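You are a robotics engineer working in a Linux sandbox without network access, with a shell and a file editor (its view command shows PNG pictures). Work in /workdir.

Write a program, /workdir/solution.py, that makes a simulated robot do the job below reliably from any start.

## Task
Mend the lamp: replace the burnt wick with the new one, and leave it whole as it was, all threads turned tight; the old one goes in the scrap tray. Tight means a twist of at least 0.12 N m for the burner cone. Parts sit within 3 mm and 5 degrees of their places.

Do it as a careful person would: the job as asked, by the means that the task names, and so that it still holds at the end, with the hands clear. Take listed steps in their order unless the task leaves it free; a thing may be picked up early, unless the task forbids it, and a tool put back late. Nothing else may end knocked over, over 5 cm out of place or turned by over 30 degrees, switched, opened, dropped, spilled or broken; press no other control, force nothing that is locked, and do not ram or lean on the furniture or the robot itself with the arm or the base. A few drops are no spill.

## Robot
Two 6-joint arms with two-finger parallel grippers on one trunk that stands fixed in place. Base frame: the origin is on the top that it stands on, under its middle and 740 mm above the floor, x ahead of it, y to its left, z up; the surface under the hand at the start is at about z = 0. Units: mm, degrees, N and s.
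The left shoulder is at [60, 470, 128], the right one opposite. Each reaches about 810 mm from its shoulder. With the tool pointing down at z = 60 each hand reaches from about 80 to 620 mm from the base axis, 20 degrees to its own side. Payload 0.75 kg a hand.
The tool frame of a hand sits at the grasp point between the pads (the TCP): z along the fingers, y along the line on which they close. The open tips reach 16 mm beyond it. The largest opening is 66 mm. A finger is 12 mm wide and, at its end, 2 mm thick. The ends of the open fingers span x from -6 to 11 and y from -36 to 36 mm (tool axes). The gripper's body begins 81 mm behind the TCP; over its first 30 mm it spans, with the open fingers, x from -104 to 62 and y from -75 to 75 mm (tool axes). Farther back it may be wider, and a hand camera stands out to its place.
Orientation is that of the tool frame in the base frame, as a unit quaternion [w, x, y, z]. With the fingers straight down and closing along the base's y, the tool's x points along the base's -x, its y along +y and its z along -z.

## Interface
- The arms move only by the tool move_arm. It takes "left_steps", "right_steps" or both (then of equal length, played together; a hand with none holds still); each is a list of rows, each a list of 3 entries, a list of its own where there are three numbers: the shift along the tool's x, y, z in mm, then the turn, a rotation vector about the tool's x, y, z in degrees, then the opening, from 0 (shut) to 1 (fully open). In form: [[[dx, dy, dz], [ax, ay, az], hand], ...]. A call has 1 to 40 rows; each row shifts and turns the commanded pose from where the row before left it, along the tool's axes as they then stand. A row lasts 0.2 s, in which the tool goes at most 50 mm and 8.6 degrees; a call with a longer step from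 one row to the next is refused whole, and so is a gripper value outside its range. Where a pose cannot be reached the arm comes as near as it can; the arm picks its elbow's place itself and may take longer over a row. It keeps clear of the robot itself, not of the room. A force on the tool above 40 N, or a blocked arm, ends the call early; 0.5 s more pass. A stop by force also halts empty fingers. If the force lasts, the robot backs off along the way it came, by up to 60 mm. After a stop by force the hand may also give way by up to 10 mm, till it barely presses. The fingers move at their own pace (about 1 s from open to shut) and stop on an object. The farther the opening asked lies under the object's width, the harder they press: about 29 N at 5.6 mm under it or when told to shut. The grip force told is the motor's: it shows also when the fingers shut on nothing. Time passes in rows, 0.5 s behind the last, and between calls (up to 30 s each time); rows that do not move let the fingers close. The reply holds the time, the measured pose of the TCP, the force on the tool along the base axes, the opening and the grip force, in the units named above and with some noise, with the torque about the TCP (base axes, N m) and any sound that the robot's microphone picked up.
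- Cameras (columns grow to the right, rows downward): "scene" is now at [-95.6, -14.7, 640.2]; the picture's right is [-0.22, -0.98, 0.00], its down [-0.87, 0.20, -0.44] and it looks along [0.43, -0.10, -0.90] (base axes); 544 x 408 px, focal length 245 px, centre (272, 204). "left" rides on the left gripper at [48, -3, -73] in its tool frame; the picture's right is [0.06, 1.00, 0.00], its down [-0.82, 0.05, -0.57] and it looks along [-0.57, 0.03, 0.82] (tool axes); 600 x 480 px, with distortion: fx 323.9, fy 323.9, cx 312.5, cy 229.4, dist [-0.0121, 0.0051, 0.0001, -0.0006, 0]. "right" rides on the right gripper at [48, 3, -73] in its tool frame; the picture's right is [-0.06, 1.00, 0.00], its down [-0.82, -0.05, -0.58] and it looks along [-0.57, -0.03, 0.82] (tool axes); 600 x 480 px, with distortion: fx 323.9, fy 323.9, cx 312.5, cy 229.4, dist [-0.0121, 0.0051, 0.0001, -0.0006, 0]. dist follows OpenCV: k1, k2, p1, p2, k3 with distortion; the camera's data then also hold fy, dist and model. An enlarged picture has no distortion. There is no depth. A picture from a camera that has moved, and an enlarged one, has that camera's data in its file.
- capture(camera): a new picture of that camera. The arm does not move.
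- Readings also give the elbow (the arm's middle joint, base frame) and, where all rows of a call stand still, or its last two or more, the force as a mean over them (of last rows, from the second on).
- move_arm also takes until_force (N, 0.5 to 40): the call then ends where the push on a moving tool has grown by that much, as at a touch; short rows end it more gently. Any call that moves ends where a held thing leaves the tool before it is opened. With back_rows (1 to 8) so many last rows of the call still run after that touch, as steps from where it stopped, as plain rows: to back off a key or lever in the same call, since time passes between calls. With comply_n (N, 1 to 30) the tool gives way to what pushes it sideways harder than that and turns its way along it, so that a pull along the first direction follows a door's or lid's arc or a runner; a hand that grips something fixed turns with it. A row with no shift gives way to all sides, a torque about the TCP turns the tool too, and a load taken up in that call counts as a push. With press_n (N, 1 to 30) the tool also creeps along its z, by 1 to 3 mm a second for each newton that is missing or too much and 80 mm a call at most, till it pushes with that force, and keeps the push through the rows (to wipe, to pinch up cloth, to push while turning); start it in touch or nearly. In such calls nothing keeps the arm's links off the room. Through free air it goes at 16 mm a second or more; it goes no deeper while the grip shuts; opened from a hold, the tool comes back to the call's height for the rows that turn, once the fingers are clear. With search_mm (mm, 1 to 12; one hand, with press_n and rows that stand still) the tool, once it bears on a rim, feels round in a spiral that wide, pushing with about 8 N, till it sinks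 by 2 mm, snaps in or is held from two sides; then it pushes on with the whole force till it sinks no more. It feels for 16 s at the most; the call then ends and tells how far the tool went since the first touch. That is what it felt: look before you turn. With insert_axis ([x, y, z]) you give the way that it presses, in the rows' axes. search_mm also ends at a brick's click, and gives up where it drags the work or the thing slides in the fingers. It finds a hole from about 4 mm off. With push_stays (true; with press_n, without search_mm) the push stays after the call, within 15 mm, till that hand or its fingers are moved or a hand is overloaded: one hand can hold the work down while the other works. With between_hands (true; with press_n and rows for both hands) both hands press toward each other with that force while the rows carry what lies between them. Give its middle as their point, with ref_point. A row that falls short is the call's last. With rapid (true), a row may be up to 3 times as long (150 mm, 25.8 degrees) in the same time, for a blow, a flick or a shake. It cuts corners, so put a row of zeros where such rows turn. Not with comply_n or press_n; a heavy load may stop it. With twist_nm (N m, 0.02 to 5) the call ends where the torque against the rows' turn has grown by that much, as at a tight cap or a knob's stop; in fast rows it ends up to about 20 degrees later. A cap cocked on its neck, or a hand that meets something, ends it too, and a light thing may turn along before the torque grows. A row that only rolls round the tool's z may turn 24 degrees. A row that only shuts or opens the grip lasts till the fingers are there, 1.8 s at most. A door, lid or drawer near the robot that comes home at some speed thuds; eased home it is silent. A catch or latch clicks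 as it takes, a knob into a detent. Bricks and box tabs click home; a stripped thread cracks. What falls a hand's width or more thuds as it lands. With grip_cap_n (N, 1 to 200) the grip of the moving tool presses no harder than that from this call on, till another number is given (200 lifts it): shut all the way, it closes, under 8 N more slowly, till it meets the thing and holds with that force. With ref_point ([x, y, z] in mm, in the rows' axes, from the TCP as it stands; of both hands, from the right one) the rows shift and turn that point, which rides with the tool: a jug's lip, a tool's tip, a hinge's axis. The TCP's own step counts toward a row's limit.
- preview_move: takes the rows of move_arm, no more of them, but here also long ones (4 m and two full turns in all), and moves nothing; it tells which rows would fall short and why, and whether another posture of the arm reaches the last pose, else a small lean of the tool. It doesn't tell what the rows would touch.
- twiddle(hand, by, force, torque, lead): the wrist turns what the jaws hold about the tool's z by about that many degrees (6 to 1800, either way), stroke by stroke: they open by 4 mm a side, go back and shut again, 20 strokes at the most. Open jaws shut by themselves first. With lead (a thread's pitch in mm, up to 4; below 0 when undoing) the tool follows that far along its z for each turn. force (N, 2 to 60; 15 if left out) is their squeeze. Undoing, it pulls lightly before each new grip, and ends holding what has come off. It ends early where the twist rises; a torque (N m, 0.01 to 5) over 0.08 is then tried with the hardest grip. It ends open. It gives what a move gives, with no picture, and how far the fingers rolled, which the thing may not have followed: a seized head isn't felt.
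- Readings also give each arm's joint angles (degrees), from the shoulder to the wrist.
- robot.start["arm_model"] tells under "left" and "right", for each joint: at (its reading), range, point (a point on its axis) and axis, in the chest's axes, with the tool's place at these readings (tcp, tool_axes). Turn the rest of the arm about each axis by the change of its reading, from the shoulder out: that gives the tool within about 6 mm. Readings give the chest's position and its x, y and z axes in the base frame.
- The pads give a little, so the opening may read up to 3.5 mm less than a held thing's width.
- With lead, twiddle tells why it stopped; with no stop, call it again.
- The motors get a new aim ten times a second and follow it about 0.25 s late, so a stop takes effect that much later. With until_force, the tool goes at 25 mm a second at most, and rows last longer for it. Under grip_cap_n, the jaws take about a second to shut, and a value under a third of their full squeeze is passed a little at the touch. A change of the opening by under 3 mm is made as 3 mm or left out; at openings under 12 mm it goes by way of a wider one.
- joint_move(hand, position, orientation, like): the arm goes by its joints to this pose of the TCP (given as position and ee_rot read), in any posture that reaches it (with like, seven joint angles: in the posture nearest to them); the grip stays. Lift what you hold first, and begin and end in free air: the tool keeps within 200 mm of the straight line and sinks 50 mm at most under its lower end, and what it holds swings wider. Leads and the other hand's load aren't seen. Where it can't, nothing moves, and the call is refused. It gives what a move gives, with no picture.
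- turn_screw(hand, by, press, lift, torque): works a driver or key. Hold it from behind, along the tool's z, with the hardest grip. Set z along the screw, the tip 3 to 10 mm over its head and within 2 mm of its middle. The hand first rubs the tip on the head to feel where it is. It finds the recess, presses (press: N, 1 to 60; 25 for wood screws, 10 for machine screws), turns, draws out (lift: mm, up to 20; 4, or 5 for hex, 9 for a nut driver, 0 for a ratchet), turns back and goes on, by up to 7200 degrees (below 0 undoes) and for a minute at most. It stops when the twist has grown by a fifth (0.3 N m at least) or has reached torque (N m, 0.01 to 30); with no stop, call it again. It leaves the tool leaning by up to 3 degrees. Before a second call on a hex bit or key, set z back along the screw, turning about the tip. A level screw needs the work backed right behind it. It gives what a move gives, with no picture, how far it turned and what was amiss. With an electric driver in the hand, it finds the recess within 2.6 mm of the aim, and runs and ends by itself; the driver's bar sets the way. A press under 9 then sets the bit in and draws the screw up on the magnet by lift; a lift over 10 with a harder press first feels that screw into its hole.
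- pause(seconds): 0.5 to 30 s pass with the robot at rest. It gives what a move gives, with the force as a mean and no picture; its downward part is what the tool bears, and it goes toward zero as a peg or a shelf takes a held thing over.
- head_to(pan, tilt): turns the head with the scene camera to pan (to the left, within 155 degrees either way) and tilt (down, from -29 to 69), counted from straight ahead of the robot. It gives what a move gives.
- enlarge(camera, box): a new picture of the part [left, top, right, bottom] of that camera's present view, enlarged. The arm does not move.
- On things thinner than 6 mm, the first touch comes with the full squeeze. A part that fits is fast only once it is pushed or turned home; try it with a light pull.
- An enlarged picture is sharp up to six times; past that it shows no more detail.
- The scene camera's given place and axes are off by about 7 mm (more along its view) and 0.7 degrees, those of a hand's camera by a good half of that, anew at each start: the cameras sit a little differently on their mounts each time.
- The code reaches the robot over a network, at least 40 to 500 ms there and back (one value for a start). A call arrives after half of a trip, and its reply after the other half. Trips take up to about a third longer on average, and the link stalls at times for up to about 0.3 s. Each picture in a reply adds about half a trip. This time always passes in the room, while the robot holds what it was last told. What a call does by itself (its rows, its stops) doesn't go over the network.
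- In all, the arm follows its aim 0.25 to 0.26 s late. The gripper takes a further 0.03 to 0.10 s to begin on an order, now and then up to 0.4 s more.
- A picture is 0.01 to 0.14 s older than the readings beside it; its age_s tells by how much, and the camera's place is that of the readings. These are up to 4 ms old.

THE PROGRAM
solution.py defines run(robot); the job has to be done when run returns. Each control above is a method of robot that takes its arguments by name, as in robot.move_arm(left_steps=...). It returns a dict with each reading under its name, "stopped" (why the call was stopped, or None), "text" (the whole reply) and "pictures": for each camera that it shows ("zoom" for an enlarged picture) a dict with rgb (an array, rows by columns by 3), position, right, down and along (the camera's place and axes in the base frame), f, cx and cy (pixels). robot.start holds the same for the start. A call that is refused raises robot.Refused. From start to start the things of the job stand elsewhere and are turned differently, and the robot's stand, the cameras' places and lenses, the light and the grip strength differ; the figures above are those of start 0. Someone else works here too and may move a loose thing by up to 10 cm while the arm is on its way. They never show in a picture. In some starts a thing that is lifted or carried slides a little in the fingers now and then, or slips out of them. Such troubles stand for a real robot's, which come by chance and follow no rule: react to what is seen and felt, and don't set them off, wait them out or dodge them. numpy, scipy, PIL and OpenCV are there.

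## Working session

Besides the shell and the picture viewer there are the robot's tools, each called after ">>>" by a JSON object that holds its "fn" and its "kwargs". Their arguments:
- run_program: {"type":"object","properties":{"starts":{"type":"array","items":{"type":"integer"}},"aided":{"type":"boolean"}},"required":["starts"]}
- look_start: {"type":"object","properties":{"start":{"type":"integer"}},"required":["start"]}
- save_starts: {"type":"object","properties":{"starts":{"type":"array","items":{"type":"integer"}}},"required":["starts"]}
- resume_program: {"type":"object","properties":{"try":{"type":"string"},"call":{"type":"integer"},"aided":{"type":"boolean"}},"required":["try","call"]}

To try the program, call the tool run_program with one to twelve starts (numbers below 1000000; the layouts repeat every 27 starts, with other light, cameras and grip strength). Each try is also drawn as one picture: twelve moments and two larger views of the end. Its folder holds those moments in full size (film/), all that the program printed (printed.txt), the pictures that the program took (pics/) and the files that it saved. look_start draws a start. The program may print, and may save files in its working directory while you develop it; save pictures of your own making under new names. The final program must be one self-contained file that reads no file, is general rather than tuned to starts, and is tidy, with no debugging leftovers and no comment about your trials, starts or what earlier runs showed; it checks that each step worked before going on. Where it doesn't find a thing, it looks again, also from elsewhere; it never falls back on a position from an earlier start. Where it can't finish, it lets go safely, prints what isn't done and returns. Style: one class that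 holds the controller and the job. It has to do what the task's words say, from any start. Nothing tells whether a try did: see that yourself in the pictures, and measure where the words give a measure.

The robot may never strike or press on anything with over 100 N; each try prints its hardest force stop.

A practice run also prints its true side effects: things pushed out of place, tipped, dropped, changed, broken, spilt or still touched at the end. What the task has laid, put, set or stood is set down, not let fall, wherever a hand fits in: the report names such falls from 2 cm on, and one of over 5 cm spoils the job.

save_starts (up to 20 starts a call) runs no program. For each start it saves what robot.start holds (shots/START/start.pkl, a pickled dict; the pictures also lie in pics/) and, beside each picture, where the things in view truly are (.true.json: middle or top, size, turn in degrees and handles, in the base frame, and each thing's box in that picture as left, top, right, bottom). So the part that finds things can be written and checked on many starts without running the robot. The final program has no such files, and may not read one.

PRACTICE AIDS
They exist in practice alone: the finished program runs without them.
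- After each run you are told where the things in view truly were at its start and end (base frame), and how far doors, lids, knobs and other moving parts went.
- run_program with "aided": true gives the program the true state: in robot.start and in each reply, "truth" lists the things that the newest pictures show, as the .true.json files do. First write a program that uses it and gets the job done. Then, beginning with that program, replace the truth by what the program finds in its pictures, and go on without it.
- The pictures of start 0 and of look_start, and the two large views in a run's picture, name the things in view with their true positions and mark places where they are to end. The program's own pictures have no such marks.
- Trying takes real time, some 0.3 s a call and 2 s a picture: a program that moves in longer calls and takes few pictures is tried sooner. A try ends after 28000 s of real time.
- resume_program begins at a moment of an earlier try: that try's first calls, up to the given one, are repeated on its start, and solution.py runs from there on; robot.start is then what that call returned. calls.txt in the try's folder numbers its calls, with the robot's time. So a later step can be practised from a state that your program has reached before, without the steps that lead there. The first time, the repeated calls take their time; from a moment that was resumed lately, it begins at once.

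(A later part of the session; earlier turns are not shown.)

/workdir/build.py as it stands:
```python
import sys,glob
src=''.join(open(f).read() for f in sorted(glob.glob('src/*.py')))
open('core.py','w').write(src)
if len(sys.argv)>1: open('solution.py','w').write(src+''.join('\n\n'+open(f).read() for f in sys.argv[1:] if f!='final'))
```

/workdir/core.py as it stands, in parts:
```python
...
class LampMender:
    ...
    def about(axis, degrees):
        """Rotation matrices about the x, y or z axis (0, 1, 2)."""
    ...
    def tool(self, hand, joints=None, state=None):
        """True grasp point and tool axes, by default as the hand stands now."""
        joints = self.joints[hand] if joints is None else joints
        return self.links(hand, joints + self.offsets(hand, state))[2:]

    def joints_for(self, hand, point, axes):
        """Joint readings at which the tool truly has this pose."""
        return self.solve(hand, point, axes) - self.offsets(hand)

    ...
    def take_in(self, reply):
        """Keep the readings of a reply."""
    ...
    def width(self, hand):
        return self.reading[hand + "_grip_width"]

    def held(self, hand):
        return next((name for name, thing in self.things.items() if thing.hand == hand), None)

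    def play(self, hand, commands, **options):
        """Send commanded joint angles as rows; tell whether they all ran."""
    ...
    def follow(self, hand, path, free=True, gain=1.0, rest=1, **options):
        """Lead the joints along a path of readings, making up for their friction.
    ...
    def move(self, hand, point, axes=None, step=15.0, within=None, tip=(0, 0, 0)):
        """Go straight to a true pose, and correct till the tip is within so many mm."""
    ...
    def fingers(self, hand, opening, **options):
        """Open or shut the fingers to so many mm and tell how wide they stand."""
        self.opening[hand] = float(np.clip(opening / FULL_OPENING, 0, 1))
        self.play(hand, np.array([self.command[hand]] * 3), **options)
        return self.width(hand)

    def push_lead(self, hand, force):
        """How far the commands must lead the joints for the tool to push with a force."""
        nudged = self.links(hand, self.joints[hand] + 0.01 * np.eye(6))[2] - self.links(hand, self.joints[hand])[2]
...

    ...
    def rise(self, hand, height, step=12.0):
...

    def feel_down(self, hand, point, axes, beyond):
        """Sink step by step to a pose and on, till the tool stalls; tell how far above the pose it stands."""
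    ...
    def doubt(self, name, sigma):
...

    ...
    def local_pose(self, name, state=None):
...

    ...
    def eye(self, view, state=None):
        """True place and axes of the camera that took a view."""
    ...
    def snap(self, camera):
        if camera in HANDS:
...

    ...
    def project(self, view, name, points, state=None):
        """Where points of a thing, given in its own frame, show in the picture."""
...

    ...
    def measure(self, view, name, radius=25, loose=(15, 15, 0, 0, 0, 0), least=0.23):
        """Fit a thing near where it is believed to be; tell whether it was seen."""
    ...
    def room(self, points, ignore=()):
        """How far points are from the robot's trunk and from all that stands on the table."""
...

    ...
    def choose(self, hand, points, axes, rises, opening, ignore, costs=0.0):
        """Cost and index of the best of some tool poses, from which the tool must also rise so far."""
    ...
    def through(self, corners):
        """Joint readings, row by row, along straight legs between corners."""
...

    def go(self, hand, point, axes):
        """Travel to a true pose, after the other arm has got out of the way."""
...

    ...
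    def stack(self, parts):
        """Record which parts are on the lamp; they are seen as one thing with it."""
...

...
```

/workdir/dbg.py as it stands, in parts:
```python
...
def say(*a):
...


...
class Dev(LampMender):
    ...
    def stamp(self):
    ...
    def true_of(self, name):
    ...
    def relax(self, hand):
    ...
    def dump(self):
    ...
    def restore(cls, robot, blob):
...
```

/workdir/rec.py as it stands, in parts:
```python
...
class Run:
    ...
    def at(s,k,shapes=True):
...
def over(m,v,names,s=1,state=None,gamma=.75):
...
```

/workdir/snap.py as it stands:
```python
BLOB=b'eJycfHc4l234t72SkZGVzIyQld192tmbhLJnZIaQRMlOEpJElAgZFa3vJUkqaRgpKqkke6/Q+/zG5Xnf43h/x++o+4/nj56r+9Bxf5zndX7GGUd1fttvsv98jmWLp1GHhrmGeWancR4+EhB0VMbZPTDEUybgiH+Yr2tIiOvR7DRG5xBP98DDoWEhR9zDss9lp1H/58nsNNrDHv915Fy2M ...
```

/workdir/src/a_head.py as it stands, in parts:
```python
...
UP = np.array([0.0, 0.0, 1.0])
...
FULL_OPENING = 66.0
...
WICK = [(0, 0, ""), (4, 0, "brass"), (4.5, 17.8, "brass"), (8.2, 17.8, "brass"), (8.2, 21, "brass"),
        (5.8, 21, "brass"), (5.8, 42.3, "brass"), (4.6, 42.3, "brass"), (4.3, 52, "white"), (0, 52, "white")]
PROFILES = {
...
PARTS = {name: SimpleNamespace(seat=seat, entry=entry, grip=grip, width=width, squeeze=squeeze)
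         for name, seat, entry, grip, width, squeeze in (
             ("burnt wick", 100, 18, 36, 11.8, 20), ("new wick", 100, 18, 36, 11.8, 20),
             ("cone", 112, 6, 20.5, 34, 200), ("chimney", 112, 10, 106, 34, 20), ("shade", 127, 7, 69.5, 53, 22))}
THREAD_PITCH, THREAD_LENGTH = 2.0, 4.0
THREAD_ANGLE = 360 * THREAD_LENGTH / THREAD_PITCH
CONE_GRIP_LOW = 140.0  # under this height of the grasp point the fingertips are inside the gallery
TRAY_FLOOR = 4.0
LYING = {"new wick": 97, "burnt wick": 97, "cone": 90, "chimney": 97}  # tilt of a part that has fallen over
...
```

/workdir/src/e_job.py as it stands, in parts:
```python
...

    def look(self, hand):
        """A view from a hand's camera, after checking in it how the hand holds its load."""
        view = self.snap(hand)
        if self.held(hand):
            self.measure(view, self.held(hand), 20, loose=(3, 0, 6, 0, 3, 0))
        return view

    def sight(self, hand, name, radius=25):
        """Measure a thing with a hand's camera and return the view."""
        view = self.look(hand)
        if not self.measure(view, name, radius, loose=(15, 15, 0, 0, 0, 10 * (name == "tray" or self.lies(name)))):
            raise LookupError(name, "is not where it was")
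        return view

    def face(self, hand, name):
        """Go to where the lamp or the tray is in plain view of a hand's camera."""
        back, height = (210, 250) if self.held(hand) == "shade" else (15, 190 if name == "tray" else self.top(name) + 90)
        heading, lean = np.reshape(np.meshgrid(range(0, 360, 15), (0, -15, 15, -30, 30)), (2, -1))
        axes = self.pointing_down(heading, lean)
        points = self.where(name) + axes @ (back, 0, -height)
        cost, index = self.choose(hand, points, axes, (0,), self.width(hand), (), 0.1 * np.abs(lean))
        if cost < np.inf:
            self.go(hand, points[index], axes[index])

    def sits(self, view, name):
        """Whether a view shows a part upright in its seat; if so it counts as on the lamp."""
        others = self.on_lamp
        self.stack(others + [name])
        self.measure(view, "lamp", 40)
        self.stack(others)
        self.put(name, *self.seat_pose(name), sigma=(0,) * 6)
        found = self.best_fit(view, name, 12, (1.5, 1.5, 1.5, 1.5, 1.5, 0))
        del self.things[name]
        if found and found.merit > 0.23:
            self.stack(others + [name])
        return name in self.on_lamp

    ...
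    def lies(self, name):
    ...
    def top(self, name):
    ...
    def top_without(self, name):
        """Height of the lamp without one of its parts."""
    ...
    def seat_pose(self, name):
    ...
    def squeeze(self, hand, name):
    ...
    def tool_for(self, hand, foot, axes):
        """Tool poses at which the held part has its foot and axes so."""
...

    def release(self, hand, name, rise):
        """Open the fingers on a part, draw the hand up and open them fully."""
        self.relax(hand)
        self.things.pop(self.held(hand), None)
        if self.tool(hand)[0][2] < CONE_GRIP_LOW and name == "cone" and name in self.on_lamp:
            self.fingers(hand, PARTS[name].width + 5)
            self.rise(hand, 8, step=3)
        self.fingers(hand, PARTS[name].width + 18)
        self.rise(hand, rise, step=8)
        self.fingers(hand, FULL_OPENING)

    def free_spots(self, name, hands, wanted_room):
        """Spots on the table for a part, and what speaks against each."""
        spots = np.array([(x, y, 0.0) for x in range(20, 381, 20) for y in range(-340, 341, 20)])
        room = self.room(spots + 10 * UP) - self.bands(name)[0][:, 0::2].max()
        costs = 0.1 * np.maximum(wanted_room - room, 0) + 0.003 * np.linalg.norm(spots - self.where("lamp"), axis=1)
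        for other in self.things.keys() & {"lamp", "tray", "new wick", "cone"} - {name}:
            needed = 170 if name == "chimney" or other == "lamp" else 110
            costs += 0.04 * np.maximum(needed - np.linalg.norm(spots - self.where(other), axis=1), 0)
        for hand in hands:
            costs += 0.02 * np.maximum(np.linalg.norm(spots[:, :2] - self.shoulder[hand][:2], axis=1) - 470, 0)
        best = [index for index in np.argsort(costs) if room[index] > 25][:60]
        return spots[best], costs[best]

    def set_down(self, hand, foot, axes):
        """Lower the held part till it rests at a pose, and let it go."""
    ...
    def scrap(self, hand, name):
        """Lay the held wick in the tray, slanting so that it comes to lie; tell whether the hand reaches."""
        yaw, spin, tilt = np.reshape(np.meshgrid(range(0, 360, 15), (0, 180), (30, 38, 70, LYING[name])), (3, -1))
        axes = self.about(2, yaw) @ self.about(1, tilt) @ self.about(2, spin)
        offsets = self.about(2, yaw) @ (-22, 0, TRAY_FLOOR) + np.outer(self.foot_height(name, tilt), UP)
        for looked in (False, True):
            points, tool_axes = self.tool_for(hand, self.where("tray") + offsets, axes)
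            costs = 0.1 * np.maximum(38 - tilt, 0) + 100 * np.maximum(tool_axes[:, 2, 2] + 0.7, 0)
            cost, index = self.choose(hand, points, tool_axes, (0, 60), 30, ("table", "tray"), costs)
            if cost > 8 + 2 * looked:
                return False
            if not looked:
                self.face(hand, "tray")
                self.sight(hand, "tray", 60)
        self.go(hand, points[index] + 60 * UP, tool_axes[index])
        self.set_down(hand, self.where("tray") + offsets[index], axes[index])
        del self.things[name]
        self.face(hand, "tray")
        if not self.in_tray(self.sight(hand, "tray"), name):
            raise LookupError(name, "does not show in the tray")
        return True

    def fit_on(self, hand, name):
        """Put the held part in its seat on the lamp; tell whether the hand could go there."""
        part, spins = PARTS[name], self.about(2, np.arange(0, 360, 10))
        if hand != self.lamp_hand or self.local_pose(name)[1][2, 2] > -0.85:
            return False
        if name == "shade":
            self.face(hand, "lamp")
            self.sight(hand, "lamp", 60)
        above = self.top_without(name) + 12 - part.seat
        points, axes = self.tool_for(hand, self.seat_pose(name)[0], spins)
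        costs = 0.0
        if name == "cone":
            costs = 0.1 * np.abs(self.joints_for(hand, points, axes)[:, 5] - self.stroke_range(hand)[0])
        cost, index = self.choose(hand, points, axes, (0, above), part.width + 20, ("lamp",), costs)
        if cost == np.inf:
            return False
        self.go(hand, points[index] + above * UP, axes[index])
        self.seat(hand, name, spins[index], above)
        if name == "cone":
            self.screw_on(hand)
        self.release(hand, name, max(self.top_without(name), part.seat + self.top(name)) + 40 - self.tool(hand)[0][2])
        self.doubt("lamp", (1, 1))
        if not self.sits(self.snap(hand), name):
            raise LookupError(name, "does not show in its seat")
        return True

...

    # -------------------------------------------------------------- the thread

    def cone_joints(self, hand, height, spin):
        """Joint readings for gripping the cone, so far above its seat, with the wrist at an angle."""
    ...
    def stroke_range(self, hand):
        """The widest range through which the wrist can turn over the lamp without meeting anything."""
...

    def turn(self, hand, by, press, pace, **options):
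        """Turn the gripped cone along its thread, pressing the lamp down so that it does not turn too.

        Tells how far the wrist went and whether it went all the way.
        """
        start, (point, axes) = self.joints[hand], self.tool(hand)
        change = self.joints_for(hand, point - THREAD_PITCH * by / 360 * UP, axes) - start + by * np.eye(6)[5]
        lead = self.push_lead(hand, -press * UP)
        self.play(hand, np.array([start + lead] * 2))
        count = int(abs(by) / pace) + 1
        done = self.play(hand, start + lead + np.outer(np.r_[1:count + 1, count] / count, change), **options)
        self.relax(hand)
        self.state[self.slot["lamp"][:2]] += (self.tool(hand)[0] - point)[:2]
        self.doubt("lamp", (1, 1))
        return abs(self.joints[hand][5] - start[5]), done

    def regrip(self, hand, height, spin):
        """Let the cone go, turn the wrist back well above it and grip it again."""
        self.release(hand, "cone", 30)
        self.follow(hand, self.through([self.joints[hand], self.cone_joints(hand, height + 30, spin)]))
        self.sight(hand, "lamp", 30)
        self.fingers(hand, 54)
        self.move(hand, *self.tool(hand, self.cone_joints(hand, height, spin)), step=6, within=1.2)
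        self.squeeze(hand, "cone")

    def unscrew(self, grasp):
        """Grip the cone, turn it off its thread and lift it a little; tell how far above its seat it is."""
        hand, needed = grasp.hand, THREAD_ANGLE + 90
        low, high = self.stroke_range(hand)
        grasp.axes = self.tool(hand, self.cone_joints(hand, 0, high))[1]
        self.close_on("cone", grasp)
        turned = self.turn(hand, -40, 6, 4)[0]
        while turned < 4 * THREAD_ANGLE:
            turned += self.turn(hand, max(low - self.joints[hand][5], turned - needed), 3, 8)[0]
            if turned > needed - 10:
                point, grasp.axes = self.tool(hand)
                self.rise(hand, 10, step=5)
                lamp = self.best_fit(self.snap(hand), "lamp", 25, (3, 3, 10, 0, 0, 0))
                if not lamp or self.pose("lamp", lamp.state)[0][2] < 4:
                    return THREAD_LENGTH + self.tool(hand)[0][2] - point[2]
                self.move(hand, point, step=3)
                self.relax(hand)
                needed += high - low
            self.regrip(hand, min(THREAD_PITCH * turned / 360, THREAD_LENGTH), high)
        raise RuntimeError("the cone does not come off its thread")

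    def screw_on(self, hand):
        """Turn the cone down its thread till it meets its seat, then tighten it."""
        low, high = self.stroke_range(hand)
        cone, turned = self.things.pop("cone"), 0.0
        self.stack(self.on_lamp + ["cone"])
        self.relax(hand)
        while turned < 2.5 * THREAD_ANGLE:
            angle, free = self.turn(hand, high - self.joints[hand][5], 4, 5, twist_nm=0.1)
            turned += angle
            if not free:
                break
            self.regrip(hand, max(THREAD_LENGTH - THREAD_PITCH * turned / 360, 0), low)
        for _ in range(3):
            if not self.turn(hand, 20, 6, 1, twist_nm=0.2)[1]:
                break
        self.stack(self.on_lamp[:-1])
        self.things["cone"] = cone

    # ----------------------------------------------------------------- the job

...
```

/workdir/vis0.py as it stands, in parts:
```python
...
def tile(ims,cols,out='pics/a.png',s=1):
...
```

```bash
cd /workdir; for s in 1 2 4 15 24 7; do echo start $s; grep CYC runs/021_start$s/log.txt | sed -e 's/\[ */[/g; s/  */ /g; s/\. / /g; s/\.\]/]/g; s/ open \[0 0 0 0\]//; s/ rise \[0 0 0 0\]//; s/CYC //; s/stroke//' | awk '{printf "%s%s", $0, (NR%2? " | ":"\n")}'; done
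```

```text
start 1
200 -1 f 28 w 33.0 31.9 46.0 z -0.8 slip -1.9  [0 0 0 0] | 200 1 f 28 w 32.2 32.2 46.2 z -0.6 slip -0.4  [0 0 0 -1]
18 -1 f 16 w 32.5 32.2 46.2 z -0.9 slip -1.9  [0 0 0 0] | 18 1 f 16 w 32.4 32.4 46.4 z -1.0 slip 0.1  [0 1 0 0] open [0 1 0 0]
11 -1 f 11 w 32.5 32.4 46.4 z 1.2 slip -3.3  [0 0 0 0] | 11 1 f 10 w 32.5 32.4 46.4 z -0.0 slip -1.9  [-2 1 0 -2]
200 -1 f 28 w 32.2 31.9 45.9 z -0.5 slip -2.2  [0 0 0 0] | 200 1 f 28 w 32.2 32.2 46.2 z 0.4 slip -0.1  [0 2 0 0]
18 -1 f 16 w 32.4 32.2 46.2 z 0.9 slip -2.7  [0 0 0 0] | 18 1 f 17 w 32.4 32.4 46.4 z 0.5 slip -0.1  [0 1 0 0] open [1 0 0 0]
11 -1 f 11 w 32.5 32.4 46.4 z -0.3 slip -3.0  [0 0 0 0] | 11 1 f 10 w 32.5 32.5 45.6 z -0.3 slip -1.1  [-1 2 0 -1]
200 -1 f 29 w 32.2 31.9 45.9 z -0.4 slip -1.7  [0 0 0 0] | 200 1 f 28 w 32.2 32.2 46.2 z -0.3 slip -0.2  [-1 1 0 -2] open [1 1 0 0]
18 -1 f 17 w 32.4 32.4 46.4 z 0.5 slip -1.6  [0 0 0 0] | 18 1 f 17 w 32.4 32.4 46.4 z 0.7 slip -0.5  [-1 1 0 -1] open [-1 0 0 0]
11 -1 f 10 w 32.5 32.4 46.4 z -0.1 slip -2.5  [0 0 0 0] open [1 0 0 0] | 11 1 f 10 w 32.5 32.5 45.6 z 0.1 slip -0.7  [-1 2 0 -3]
start 2
200 -1 f 33 w 32.8 32.4 46.4 z -0.5 slip -0.8  [0 0 0 0] | 200 1 f 32 w 32.8 32.8 45.7 z 0.4 slip -0.5  [0 2 0 -1]
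18 -1 f 16 w 32.8 32.0 46.1 z 0.3 slip -2.7  [0 0 0 0] | 18 1 f 15 w 32.8 32.8 45.7 z -0.3 slip -0.2  [0 1 0 0]
11 -1 f 9 w 33.1 32.4 46.4 z 0.0 slip -2.9  [0 0 0 0] | 11 1 f 9 w 33.1 32.4 46.4 z -0.8 slip -1.3  [-3 2 0 -2]
200 -1 f 33 w 32.4 32.4 45.4 z 0.4 slip -0.5  [0 0 0 0] | 200 1 f 33 w 32.4 32.4 45.4 z 0.3 slip 0.1  [-1 1 0 -2]
18 -1 f 15 w 32.8 32.0 46.1 z -0.6 slip -1.9  [0 0 0 0] | 18 1 f 16 w 32.8 32.8 45.7 z 0.5 slip -0.6  [-1 1 0 0]
11 -1 f 10 w 33.1 32.4 46.4 z -0.6 slip -2.6  [1 0 0 1] | 11 1 f 9 w 33.1 32.4 46.4 z 0.0 slip -2.7  [-2 2 0 -4]
200 -1 f 33 w 32.4 32.4 45.4 z -0.1 slip -0.7  [1 1 0 0] | 200 1 f 33 w 32.4 32.4 45.4 z 0.4 slip -0.4  [-1 0 0 0]
18 -1 f 16 w 32.8 32.0 46.1 z -0.5 slip -1.9  [0 0 0 0] | 18 1 f 16 w 32.8 32.8 45.7 z -0.8 slip -0.4  [0 1 0 0]
11 -1 f 10 w 33.1 32.4 46.4 z -0.2 slip -3.2  [0 0 0 0] | 11 1 f 9 w 33.1 33.1 46.1 z 0.9 slip -1.2  [-1 2 0 -1]
start 4
200 -1 f 33 w 32.1 31.8 45.9 z -1.0 slip -1.4  [0 0 0 0] | 200 1 f 34 w 31.8 31.8 45.9 z -0.9 slip -0.1  [0 1 0 0]
18 -1 f 16 w 32.4 32.1 46.2 z 0.0 slip -3.1  [0 0 0 0] | 18 1 f 16 w 32.1 32.1 46.2 z -0.4 slip -0.0  [0 0 0 0]
11 -1 f 9 w 32.4 32.4 46.5 z 0.0 slip -2.9  [0 0 0 0] | 11 1 f 10 w 32.4 32.4 46.5 z 0.5 slip -0.9  [-1 2 0 -1]
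200 -1 f 33 w 31.8 31.8 45.9 z -0.9 slip -0.7  [0 0 0 0] | 200 1 f 33 w 31.8 31.8 45.9 z -0.8 slip -0.1  [0 0 0 0]
18 -1 f 16 w 32.4 32.1 46.2 z 1.5 slip -1.7  [0 0 0 0] | 18 1 f 16 w 32.1 32.1 46.2 z -0.2 slip -0.3  [0 1 0 0]
11 -1 f 10 w 32.4 32.4 46.5 z -0.3 slip -4.6  [0 0 0 1] | 11 1 f 9 w 32.4 32.4 46.5 z -0.8 slip -1.4  [0 1 0 -1]
200 -1 f 33 w 31.8 31.8 45.9 z 1.2 slip -1.7  [1 0 0 0] | 200 1 f 33 w 31.8 31.8 45.9 z -2.0 slip -0.3  [0 1 0 0] open [1 0 0 0]
18 -1 f 17 w 32.1 32.1 46.2 z -0.6 slip -1.6  [0 0 0 0] | 18 1 f 16 w 32.4 32.4 46.2 z 0.9 slip -0.9  [0 3 0 -2]
11 -1 f 9 w 32.4 32.4 46.5 z -1.1 slip -3.3  [0 0 0 0] | 11 1 f 9 w 32.4 32.4 46.5 z 0.4 slip -2.4  [-1 1 0 0]
start 15
200 -1 f 33 w 32.4 31.9 45.8 z -0.7 slip -0.8  [-1 -1 0 0] open [-2 1 0 0] | 200 1 f 34 w 31.9 31.9 45.8 z -2.3 slip -0.2  [-2 2 0 -4]
18 -1 f 16 w 32.4 32.4 46.3 z -1.6 slip -0.7  [0 2 0 2] | 18 1 f 16 w 32.9 32.9 45.8 z 1.4 slip 0.1  [-1 1 0 0] open [1 0 0 0]
11 -1 f 9 w 33.1 33.1 46.1 z 2.1 slip -2.0  [0 3 0 5] | 11 1 f 10 w 33.1 32.4 46.3 z 0.2 slip -3.2  [-1 2 0 -2]
200 -1 f 33 w 32.4 32.4 45.6 z 1.2 slip 0.0  [0 0 0 0] | 200 1 f 33 w 32.4 32.4 45.6 z 1.2 slip 0.1  [-1 1 0 0]
18 -1 f 16 w 32.9 32.9 45.8 z 1.8 slip -1.8  [0 0 0 0] | 18 1 f 16 w 32.9 32.9 45.8 z 0.3 slip 0.2  [-3 2 0 -4] open [-1 0 0 0]
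11 -1 f 9 w 33.1 32.4 46.3 z 1.0 slip -4.7  [1 2 0 3] | 11 1 f 9 w 33.1 33.1 46.1 z 1.6 slip -0.7  [0 0 0 -1]
200 -1 f 33 w 32.4 32.4 45.6 z -0.3 slip -0.5  [0 0 0 1] | 200 1 f 33 w 32.4 32.4 46.6 z -0.2 slip -0.0  [-2 3 0 -1]
18 -1 f 15 w 32.9 32.9 45.8 z 0.6 slip -0.6  [0 0 0 0] | 18 1 f 16 w 32.9 32.2 46.3 z -0.6 slip -0.9  [0 0 0 0] open [-1 -1 0 0]
11 -1 f 9 w 33.1 33.1 46.1 z 0.3 slip -1.4  [0 0 0 0] | 11 1 f 9 w 33.1 33.1 46.1 z 0.7 slip -1.7  [-2 1 0 -2]
start 24
200 -1 f 31 w 33.0 32.0 46.1 z -1.0 slip -1.9  [0 1 0 1] | 200 1 f 31 w 32.3 32.0 45.7 z -1.2 slip -0.5  [2 3 0 -5] open [6 4 0 0] rise [4 1 0 -1]
18 -1 f 17 w 32.5 32.5 46.4 z 0.7 slip -0.6  [0 0 0 0] | 18 1 f 17 w 32.5 32.5 46.4 z 0.2 slip -0.5  [0 0 0 0]
11 -1 f 9 w 32.6 32.5 46.4 z 0.5 slip -2.9  [0 0 0 0] | 11 1 f 9 w 32.6 32.6 45.6 z 0.4 slip -1.9  [0 0 0 0]
200 -1 f 31 w 32.1 32.1 46.2 z -0.1 slip -0.6  [0 0 0 0] | 200 1 f 30 w 32.3 32.3 46.2 z 0.2 slip -0.2  [0 0 0 0]
18 -1 f 17 w 32.5 32.1 46.2 z 0.3 slip -2.3  [0 0 0 0] | 18 1 f 16 w 32.5 32.5 46.4 z -0.9 slip -0.6  [0 0 0 0]
11 -1 f 9 w 32.6 32.5 46.6 z 0.3 slip -2.6  [0 1 0 1] | 11 1 f 10 w 32.8 32.6 45.7 z -0.6 slip -0.1  [-1 2 0 -4] open [1 0 0 0]
200 -1 f 31 w 32.3 32.3 46.2 z -0.4 slip -0.4  [2 2 0 2] | 200 1 f 30 w 32.1 32.1 46.1 z 0.5 slip -0.6  [0 0 0 0]
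18 -1 f 17 w 32.5 32.5 45.6 z 0.1 slip -1.3  [0 1 0 0] | 18 1 f 18 w 32.5 32.5 46.4 z 0.1 slip -1.0  [-2 2 0 -4]
11 -1 f 9 w 32.6 32.5 46.4 z -0.0 slip -3.3  [0 0 0 1] | 11 1 f 9 w 32.6 32.6 45.7 z -0.6 slip -0.4  [1 6 0 -4]
start 7
200 -1 f 22 w 32.1 32.1 46.2 z -0.6 slip -1.3  [0 1 0 0] | 200 1 f 22 w 32.8 32.8 45.8 z 0.2 slip -0.6  [-1 1 0 -2]
18 -1 f 18 w 32.8 32.1 46.2 z 0.7 slip -2.3  [0 0 0 0] | 18 1 f 17 w 32.8 32.8 45.8 z 0.1 slip -0.2  [0 2 0 -2]
11 -1 f 10 w 32.5 32.3 46.4 z -0.8 slip -2.8  [0 0 0 0] | 11 1 f 10 w 33.0 33.0 46.0 z -0.2 slip -0.5  [-1 2 0 -1]
200 -1 f 22 w 32.8 32.1 46.2 z -0.0 slip -1.4  [0 0 0 0] | 200 1 f 22 w 32.8 32.8 45.8 z 0.2 slip -0.5  [0 1 0 -1]
18 -1 f 18 w 32.8 32.1 46.2 z 0.2 slip -1.9  [0 0 0 0] | 18 1 f 17 w 32.8 32.8 45.8 z 0.3 slip 0.0  [0 0 0 0]
11 -1 f 10 w 33.0 32.3 46.4 z 0.5 slip -3.8  [0 0 0 1] | 11 1 f 11 w 33.0 33.0 46.0 z 1.1 slip -0.3  [0 1 0 -1]
200 -1 f 22 w 32.8 32.1 46.2 z -0.3 slip -1.4  [0 0 0 0] | 200 1 f 22 w 32.8 32.8 45.8 z -0.4 slip 0.3  [-1 2 0 -1]
18 -1 f 17 w 32.8 32.1 46.2 z -0.6 slip -1.9  [0 0 0 0] | 18 1 f 17 w 32.8 32.8 45.8 z -0.2 slip -0.3  [-1 1 0 -1]
11 -1 f 11 w 33.0 32.3 46.4 z 0.6 slip -2.8  [0 0 0 1] | 11 1 f 11 w 33.0 32.3 46.4 z 0.5 slip -2.1  [0 1 0 -2] open [5 5 0 0] rise [4 4 0 -1]
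```

```bash
cd /workdir && cat > t2.py <<'E'
from rec import *
ims=[]
for run in ('017_start4','017_start0','017_start20'):
    R=Run(run)
    ks=[i for i,r in enumerate(R.recs) if r['what']=='measure' and r['args'][0].endswith('wick') and r['self']['things'][r['args'][0]].hand]
    print(run,[(R.recs[k]['shot'],R.recs[k]['args'][0][0]) for k in ks])
    new=[k for k in ks if R.recs[k]['args'][0][0]=='n']
    for k in (ks[0],new[0],new[1],new[2]):
        m,v,r=R.at(k); n=r['args'][0]
        im=over(m,v,[n],2.5,gamma=.6); c=(m.project(v,n,np.array([0,0,26.]))*2.5).astype(int)
        ims.append(im[max(c[1]-200,0):c[1]+200,c[0]-150:c[0]+150])
tile(ims,4)
E
python3 t2.py
```

```text
017_start4 [(32, 'b'), (37, 'n'), (42, 'n'), (47, 'n'), (48, 'n')]
017_start0 [(32, 'b'), (37, 'n'), (38, 'n'), (39, 'n'), (40, 'n'), (41, 'n'), (42, 'n'), (43, 'n'), (44, 'n'), (45, 'n'), (46, 'n'), (47, 'n')]
017_start20 [(32, 'b'), (37, 'n'), (38, 'n'), (39, 'n'), (40, 'n'), (41, 'n'), (42, 'n'), (43, 'n'), (44, 'n')]
```

View /workdir/pics/a.png

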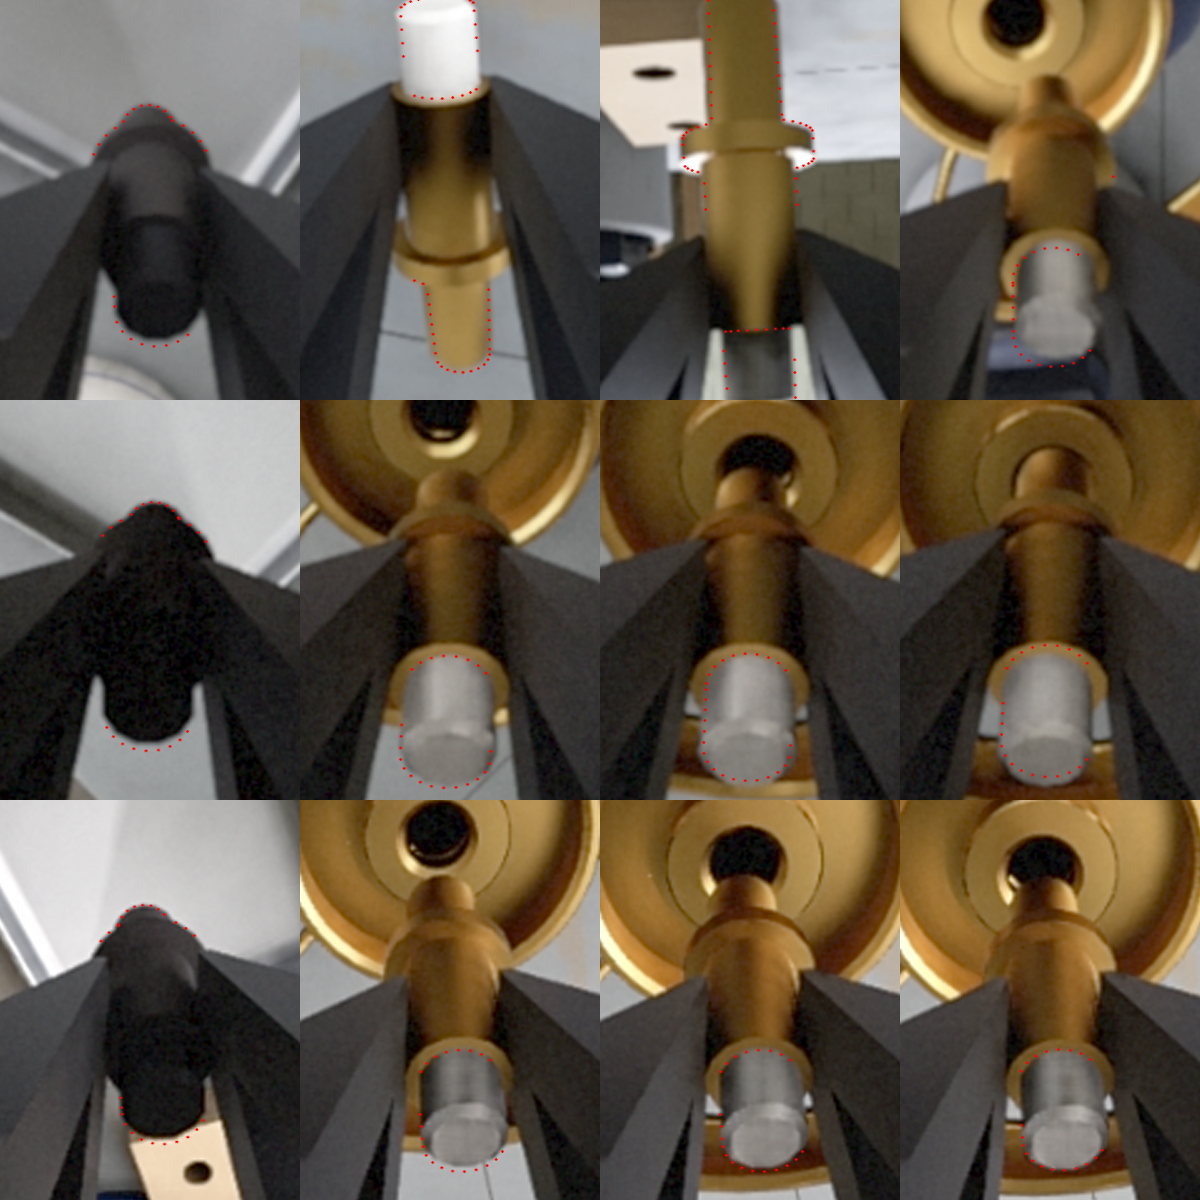

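```bash
cd /workdir && cat > exp2.py <<'E'
def run(robot):
    m = Dev.restore(robot, BLOB)
    try:
        hand = m.lamp_hand
        m.take_in(robot.start); m.way[hand] = np.zeros(6); m.command[hand] = m.joints[hand].copy(); m.goal[hand] = m.joints[hand]
        m.things.pop("cone"); m.stack(m.on_lamp + ["cone"])
        m.relax(hand)
        def show(tag):
            m.robot.capture(camera=hand); rd = m.reading
            print(tag, 'tcp', m.tool(hand)[0], 'q6 %.0f' % m.joints[hand][5], 'F', rd[hand + '_contact_force'], 'w', m.width(hand), 'gf', rd[hand + '_grasp_force'], m.true_of('lamp')[5:], '|', m.true_of('cone')[-12:])
        show('start')
        m.fingers(hand, 35); show('35')
        m.fingers(hand, 39); show('39')
        m.fingers(hand, 34); show('34')
        m.rise(hand, 4, step=2); show('rise')
        m.rise(hand, 4, step=2); show('rise')
        m.fingers(hand, 40); show('40')
        m.rise(hand, 4, step=2); show('rise')
        m.fingers(hand, 46); show('46')
    except Exception as e:
        say(traceback.format_exc()); print('FAILED', m.stamp(), repr(e))
    finally:
        m.dump()
E
python3 build.py dbg.py snap.py exp2.py
```

```text
(no output)
```

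>>> {"fn": "resume_program", "kwargs": {"try": "017_start1", "call": 310, "aided": true}}

```text
start 1: the program ran to its end; ended at 548 s after 18 calls; force stops 0; side effects: lamp cone is still touched; picture: runs/022_start1/film.png
truly, at the start (base frame, mm): blue lamp base middle [57.0, 189.0, 67.0], turned -103.0 degrees; new wick middle [158.0, 69.0, 26.0], turned 9.0 degrees; glass chimney middle [57.0, 189.0, 175.0], turned -103.0 degrees; lamp shade middle [57.0, 189.0, 165.0], turned -103.0 degrees; scrap tray top [231.0, -233.0, 4.0], turned -129.0 degrees; leaflet middle [333.0, 275.0, 133.0], turned -94.0 degrees; scrap tray middle [231.0, -233.0, 11.0], turned -129.0 degrees
truly, at the end (base frame, mm): blue lamp base middle [56.0, 190.0, 69.0], turned -103.0 degrees; new wick middle [54.0, 190.0, 127.0], turned -8.0 degrees; lamp shade middle [255.0, -41.0, 38.0], turned -96.0 degrees; burner cone middle [54.0, 190.0, 130.0], turned 58.0 degrees; burnt wick middle [232.0, -230.0, 12.0], turned -76.0 degrees; scrap tray top [231.0, -233.0, 4.0], turned -129.0 degrees; leaflet middle [333.0, 275.0, 133.0], turned -94.0 degrees; scrap tray middle [231.0, -233.0, 11.0], turned -129.0 degrees
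start tcp [ 52.7 191.9 134. ] q6 18 F [-1.2, -6.1, 1.5] w 32.1 gf 28.0 [ 48. 192.] z0 tilt 0 yaw -102.0 | t 0 yaw 60.0
35 tcp [ 52.9 191.9 134.1] q6 18 F [0.4, -1.8, 1.6] w 35.1 gf 0.0 [ 48. 192.] z0 tilt 0 yaw -102.0 | t 0 yaw 59.0
39 tcp [ 52.9 191.9 134.2] q6 18 F [-0.4, 4.6, -3.7] w 35.2 gf 0.0 [ 48. 192.] z0 tilt 0 yaw -102.0 | t 0 yaw 59.0
34 tcp [ 52.6 191.9 134.1] q6 18 F [0.5, 0.0, 1.0] w 33.0 gf 2.1 [ 48. 192.] z0 tilt 0 yaw -102.0 | t 0 yaw 59.0
rise tcp [ 52.9 192.4 136.8] q6 18 F [-0.7, -0.3, -9.5] w 33.1 gf 2.5 [ 48. 192.] z0 tilt 0 yaw -102.0 | t 0 yaw 59.0
rise tcp [ 53.  193.  141.6] q6 18 F [-0.2, -0.6, -12.3] w 33.0 gf 2.0 [ 48. 192.] z0 tilt 0 yaw -102.0 | t 0 yaw 59.0
40 tcp [ 52.8 192.8 141.9] q6 18 F [0.7, -4.2, -8.2] w 40.0 gf 0.1 [ 52. 191.] z0 tilt 0 yaw -103.0 | t 0 yaw 59.0
rise tcp [ 52.7 192.9 143.1] q6 18 F [0.3, -0.1, -13.2] w 40.0 gf 0.1 [ 53. 191.] z0 tilt 1 yaw -103.0 | t 1 yaw 59.0
46 tcp [ 52.7 192.9 143.6] q6 18 F [-0.8, -0.4, -13.1] w 46.0 gf 0.1 [ 56. 190.] z0 tilt 2 yaw -103.0 | t 2 yaw 58.0
```

```bash
cd /workdir && cp -r src src_017 && python3 - <<'E'
def cut(s,a,b): return s[s.index(a):s.index(b)]
s=open('src/a_head.py').read()
s=s.replace('CONE_GRIP_LOW = 140.0  # under this height of the grasp point the fingertips are inside the gallery\n','TIGHT_TWIST = 0.2  # N m as read, of which up to 0.06 is the friction of the wrist\n')
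s=s.replace('("cone", 112, 6, 20.5, 34, 200)','("cone", 112, 6, 23.5, 34, 200)')
s=s.replace('(4.6, 42.3, "brass"), (4.3, 52, "white"), (0, 52, "white")]','(4.5, 42.3, "brass"), (4.4, 50.5, "white"),\n        (3.6, 52, "white"), (0, 52, "white")]')
open('src/a_head.py','w').write(s)

s=open('src/e_job.py').read()
s=s.replace(cut(s,'    def look(self','    def face(self'),'''    def check_load(self, hand):
        """See how a hand holds its load; tell whether the load showed."""
        return self.measure(self.snap(hand), self.held(hand), 25, loose=(3, 0, 6, 0, 3, 0))

    def sight(self, hand, name, radius=25):
        """Measure a thing with a hand's camera and return the view."""
        view = self.snap(hand)
        if not self.measure(view, name, radius, loose=(15, 15, 0, 0, 0, 10 * (name == "tray" or self.lies(name)))):
            raise LookupError(name, "is not where it was")
        return view

    def study_load(self, hand, point, axes):
        """Check the load at a tool pose beside this one, where the bare table is behind it."""
        foot = self.local_pose(self.held(hand))[0]
        sight = axes @ (foot - self.mount[hand][0])
        points = point + self.about(2, np.arange(0, 360, 20)) @ (80, 0, 0)
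        feet = points + axes @ foot
        behind = feet + np.multiply.outer(np.linspace(0, 1, 7), sight * feet[0, 2] / -sight[2])[:, None]
        costs = 0.1 * np.maximum(60 - self.room(behind), 0).mean(0) + np.maximum(18 - self.room(behind).min(0), 0)
        cost, index = self.choose(hand, points, np.array([axes] * len(points)), (0,), self.width(hand), (), costs)
        self.go(hand, points[index] if cost < np.inf else point, axes)
        self.check_load(hand)

''')
s=s.replace('''        others = self.on_lamp
        self.stack(others + [name])''','''        others = [other for other in self.on_lamp if other != name]
        self.stack(others + [name])''')
s=s.replace(cut(s,'    def release(self','    def free_spots(self'),'''    def release(self, hand, name, rise):
        """Open the fingers on a part, a little higher up if they are caught, and draw the hand up."""
        width = PARTS[name].width
        self.relax(hand)
        self.things.pop(self.held(hand), None)
        for _ in range(4):
            if self.fingers(hand, width + 16) > width + 10:
                break
            self.fingers(hand, width + 1)
            self.rise(hand, 4, step=2)
        self.rise(hand, rise, step=8)
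        self.fingers(hand, FULL_OPENING)

''')
s=s.replace('''        self.look(hand)
        self.set_down(hand, feet''','''        self.check_load(hand)
        self.set_down(hand, feet''')
s=s.replace('''            if not looked:
                self.face(hand, "tray")
''','''            if not looked:
                self.face(hand, "tray")
                self.check_load(hand)
''')
s=s.replace(cut(s,'    def fit_on(self','    # -------------------------------------------------------------- the thread'),'''    def plan_seating(self, hand, name, above):
        """How to turn the held part so that the hand can lower it onto the lamp; None if it cannot."""
        if hand != self.lamp_hand or self.local_pose(name)[1][2, 2] > -0.85:
            return None
        spins = self.about(2, np.arange(0, 360, 10))
        points, axes = self.tool_for(hand, self.seat_pose(name)[0], spins)
        costs = 0.0
        if name == "cone":
            costs = 0.1 * np.abs(self.joints_for(hand, points, axes)[:, 5] - self.stroke_range(hand)[0])
        cost, index = self.choose(hand, points, axes, (0, above), PARTS[name].width + 20, ("lamp",), costs)
        return spins[index] if cost < np.inf else None

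    def fit_on(self, hand, name):
        """Put the held part in its seat, trying a little beside if it meets the rim; tell whether the hand reaches."""
        part = PARTS[name]
        above = self.top_without(name) + 12 - part.seat
        for attempt in range(10):
            spin = self.plan_seating(hand, name, above)
            if spin is not None:
                if name == "shade":
                    self.face(hand, "lamp")
                    self.sight(hand, "lamp", 60)
                else:
                    self.study_load(hand, *self.tool_for(hand, self.seat_pose(name)[0] + (above + 10) * UP, spin))
                spin = self.plan_seating(hand, name, above)
            if spin is None:
                return False
            if self.seat(hand, name, spin, above, self.about(2, 137 * attempt) @ (0.9 * np.sqrt(attempt), 0, 0)):
                break
        else:
            raise RuntimeError(f"the {name} does not go into its seat")
        if name == "cone":
            self.screw_on(hand)
        self.release(hand, name, max(self.top_without(name), part.seat + self.top(name)) + 40 - self.tool(hand)[0][2])
        self.doubt("lamp", (1, 1))
        if not self.sits(self.snap(hand), name):
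            raise LookupError(name, "does not show in its seat")
        return True

    def seat(self, hand, name, spin, above, aside):
        """Lower the held part toward its seat from so far above; tell whether it went in, else lift it again."""
        entry, rest = PARTS[name].entry, THREAD_LENGTH * (name == "cone")

        def pose(height):
            return self.tool_for(hand, self.seat_pose(name)[0] + aside + height * UP, spin)

        def aim(radius):
            return self.check_load(hand) if name == "shade" else self.sight(hand, "lamp", radius)

        tip = self.local_pose(name)[0]
        self.go(hand, *pose(above))
        aim(50)
        self.move(hand, *pose(above), step=8, within=1.5, tip=tip)
        self.move(hand, *pose(rest + entry + 8), step=8, within=1.0, tip=tip)
        aim(20)
        self.move(hand, *pose(rest + entry + 3), step=8, within=0.7, tip=tip)
        if self.feel_down(hand, *pose(rest), 8) < min(0.5 * entry, 5):
            return True
        self.relax(hand)
        self.move(hand, *pose(above), step=6)
        return False

''')
s=s.replace(cut(s,'    def turn(self','    def unscrew(self'),'''    def turn(self, hand, by, press, pace, **options):
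        """Turn the gripped cone along its thread, pressing the lamp down so that it does not turn too.

        Tells how far the wrist went, whether it went all the way, and the twist at the end.
        """
        start, (point, axes) = self.joints[hand], self.tool(hand)
        change = self.joints_for(hand, point - THREAD_PITCH * by / 360 * UP, axes) - start + by * np.eye(6)[5]
        lead = self.push_lead(hand, -press * UP)
        self.play(hand, np.array([start + lead] * 2))
        count = int(abs(by) / pace) + 1
        done = self.play(hand, start + lead + np.outer(np.r_[1:count + 1, count, count] / count, change), **options)
        twist = self.reading[hand + "_ft_torque"][2]
        self.relax(hand)
        self.state[self.slot["lamp"][:2]] += (self.tool(hand)[0] - point)[:2]
        self.doubt("lamp", (1, 1))
        return SimpleNamespace(angle=abs(self.joints[hand][5] - start[5]), done=done, twist=twist)

    def regrip(self, hand, height, spin):
        """Let the cone go, turn the wrist back well above it and grip it again."""
        self.release(hand, "cone", 30)
        self.follow(hand, self.through([self.joints[hand], self.cone_joints(hand, height + 30, spin)]))
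        self.sight(hand, "lamp", 60)
        self.fingers(hand, 56)
        self.move(hand, *self.tool(hand, self.cone_joints(hand, height + 25, spin)), step=6)
        self.move(hand, *self.tool(hand, self.cone_joints(hand, height, spin)), step=6, within=1.2)
        self.squeeze(hand, "cone")

''')
s=s.replace('self.turn(hand, -40, 6, 4)[0]','self.turn(hand, -40, 6, 4).angle').replace('turned - needed), 3, 8)[0]','turned - needed), 3, 8).angle')
s=s.replace(cut(s,'    def screw_on(self','    # ----------------------------------------------------------------- the job'),'''    def screw_on(self, hand):
        """Turn the cone down its thread till it meets its seat, then tighten it."""
        low, high = self.stroke_range(hand)
        turned = 0.0
        del self.things["cone"]
        self.stack(self.on_lamp + ["cone"])
        self.relax(hand)
        while turned < 2.5 * THREAD_ANGLE:
            stroke = self.turn(hand, high - 20 - self.joints[hand][5], 3, 6, twist_nm=0.1)
            turned += stroke.angle
            if not stroke.done and any(self.turn(hand, by, 3, 2).twist > TIGHT_TWIST for by in (10, 7, 7)):
                if turned < 0.7 * THREAD_ANGLE:
                    raise LookupError("cone", "has jammed on its thread")
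                return
            self.regrip(hand, max(THREAD_LENGTH - THREAD_PITCH * turned / 360, 0), low)
        raise LookupError("cone", "does not get tight")

''')
open('src/e_job.py','w').write(s)
E
grep -n "self.look(" src/*.py; sed -n '/the job/,$p' src/e_job.py | head -5
```

```text
    # ----------------------------------------------------------------- the job

    def bring(self, name, place):
        """Take a part to the table, the tray or the lamp, by way of the table if it must change hands."""
        wanted, missing = self.lamp_hand, []
```

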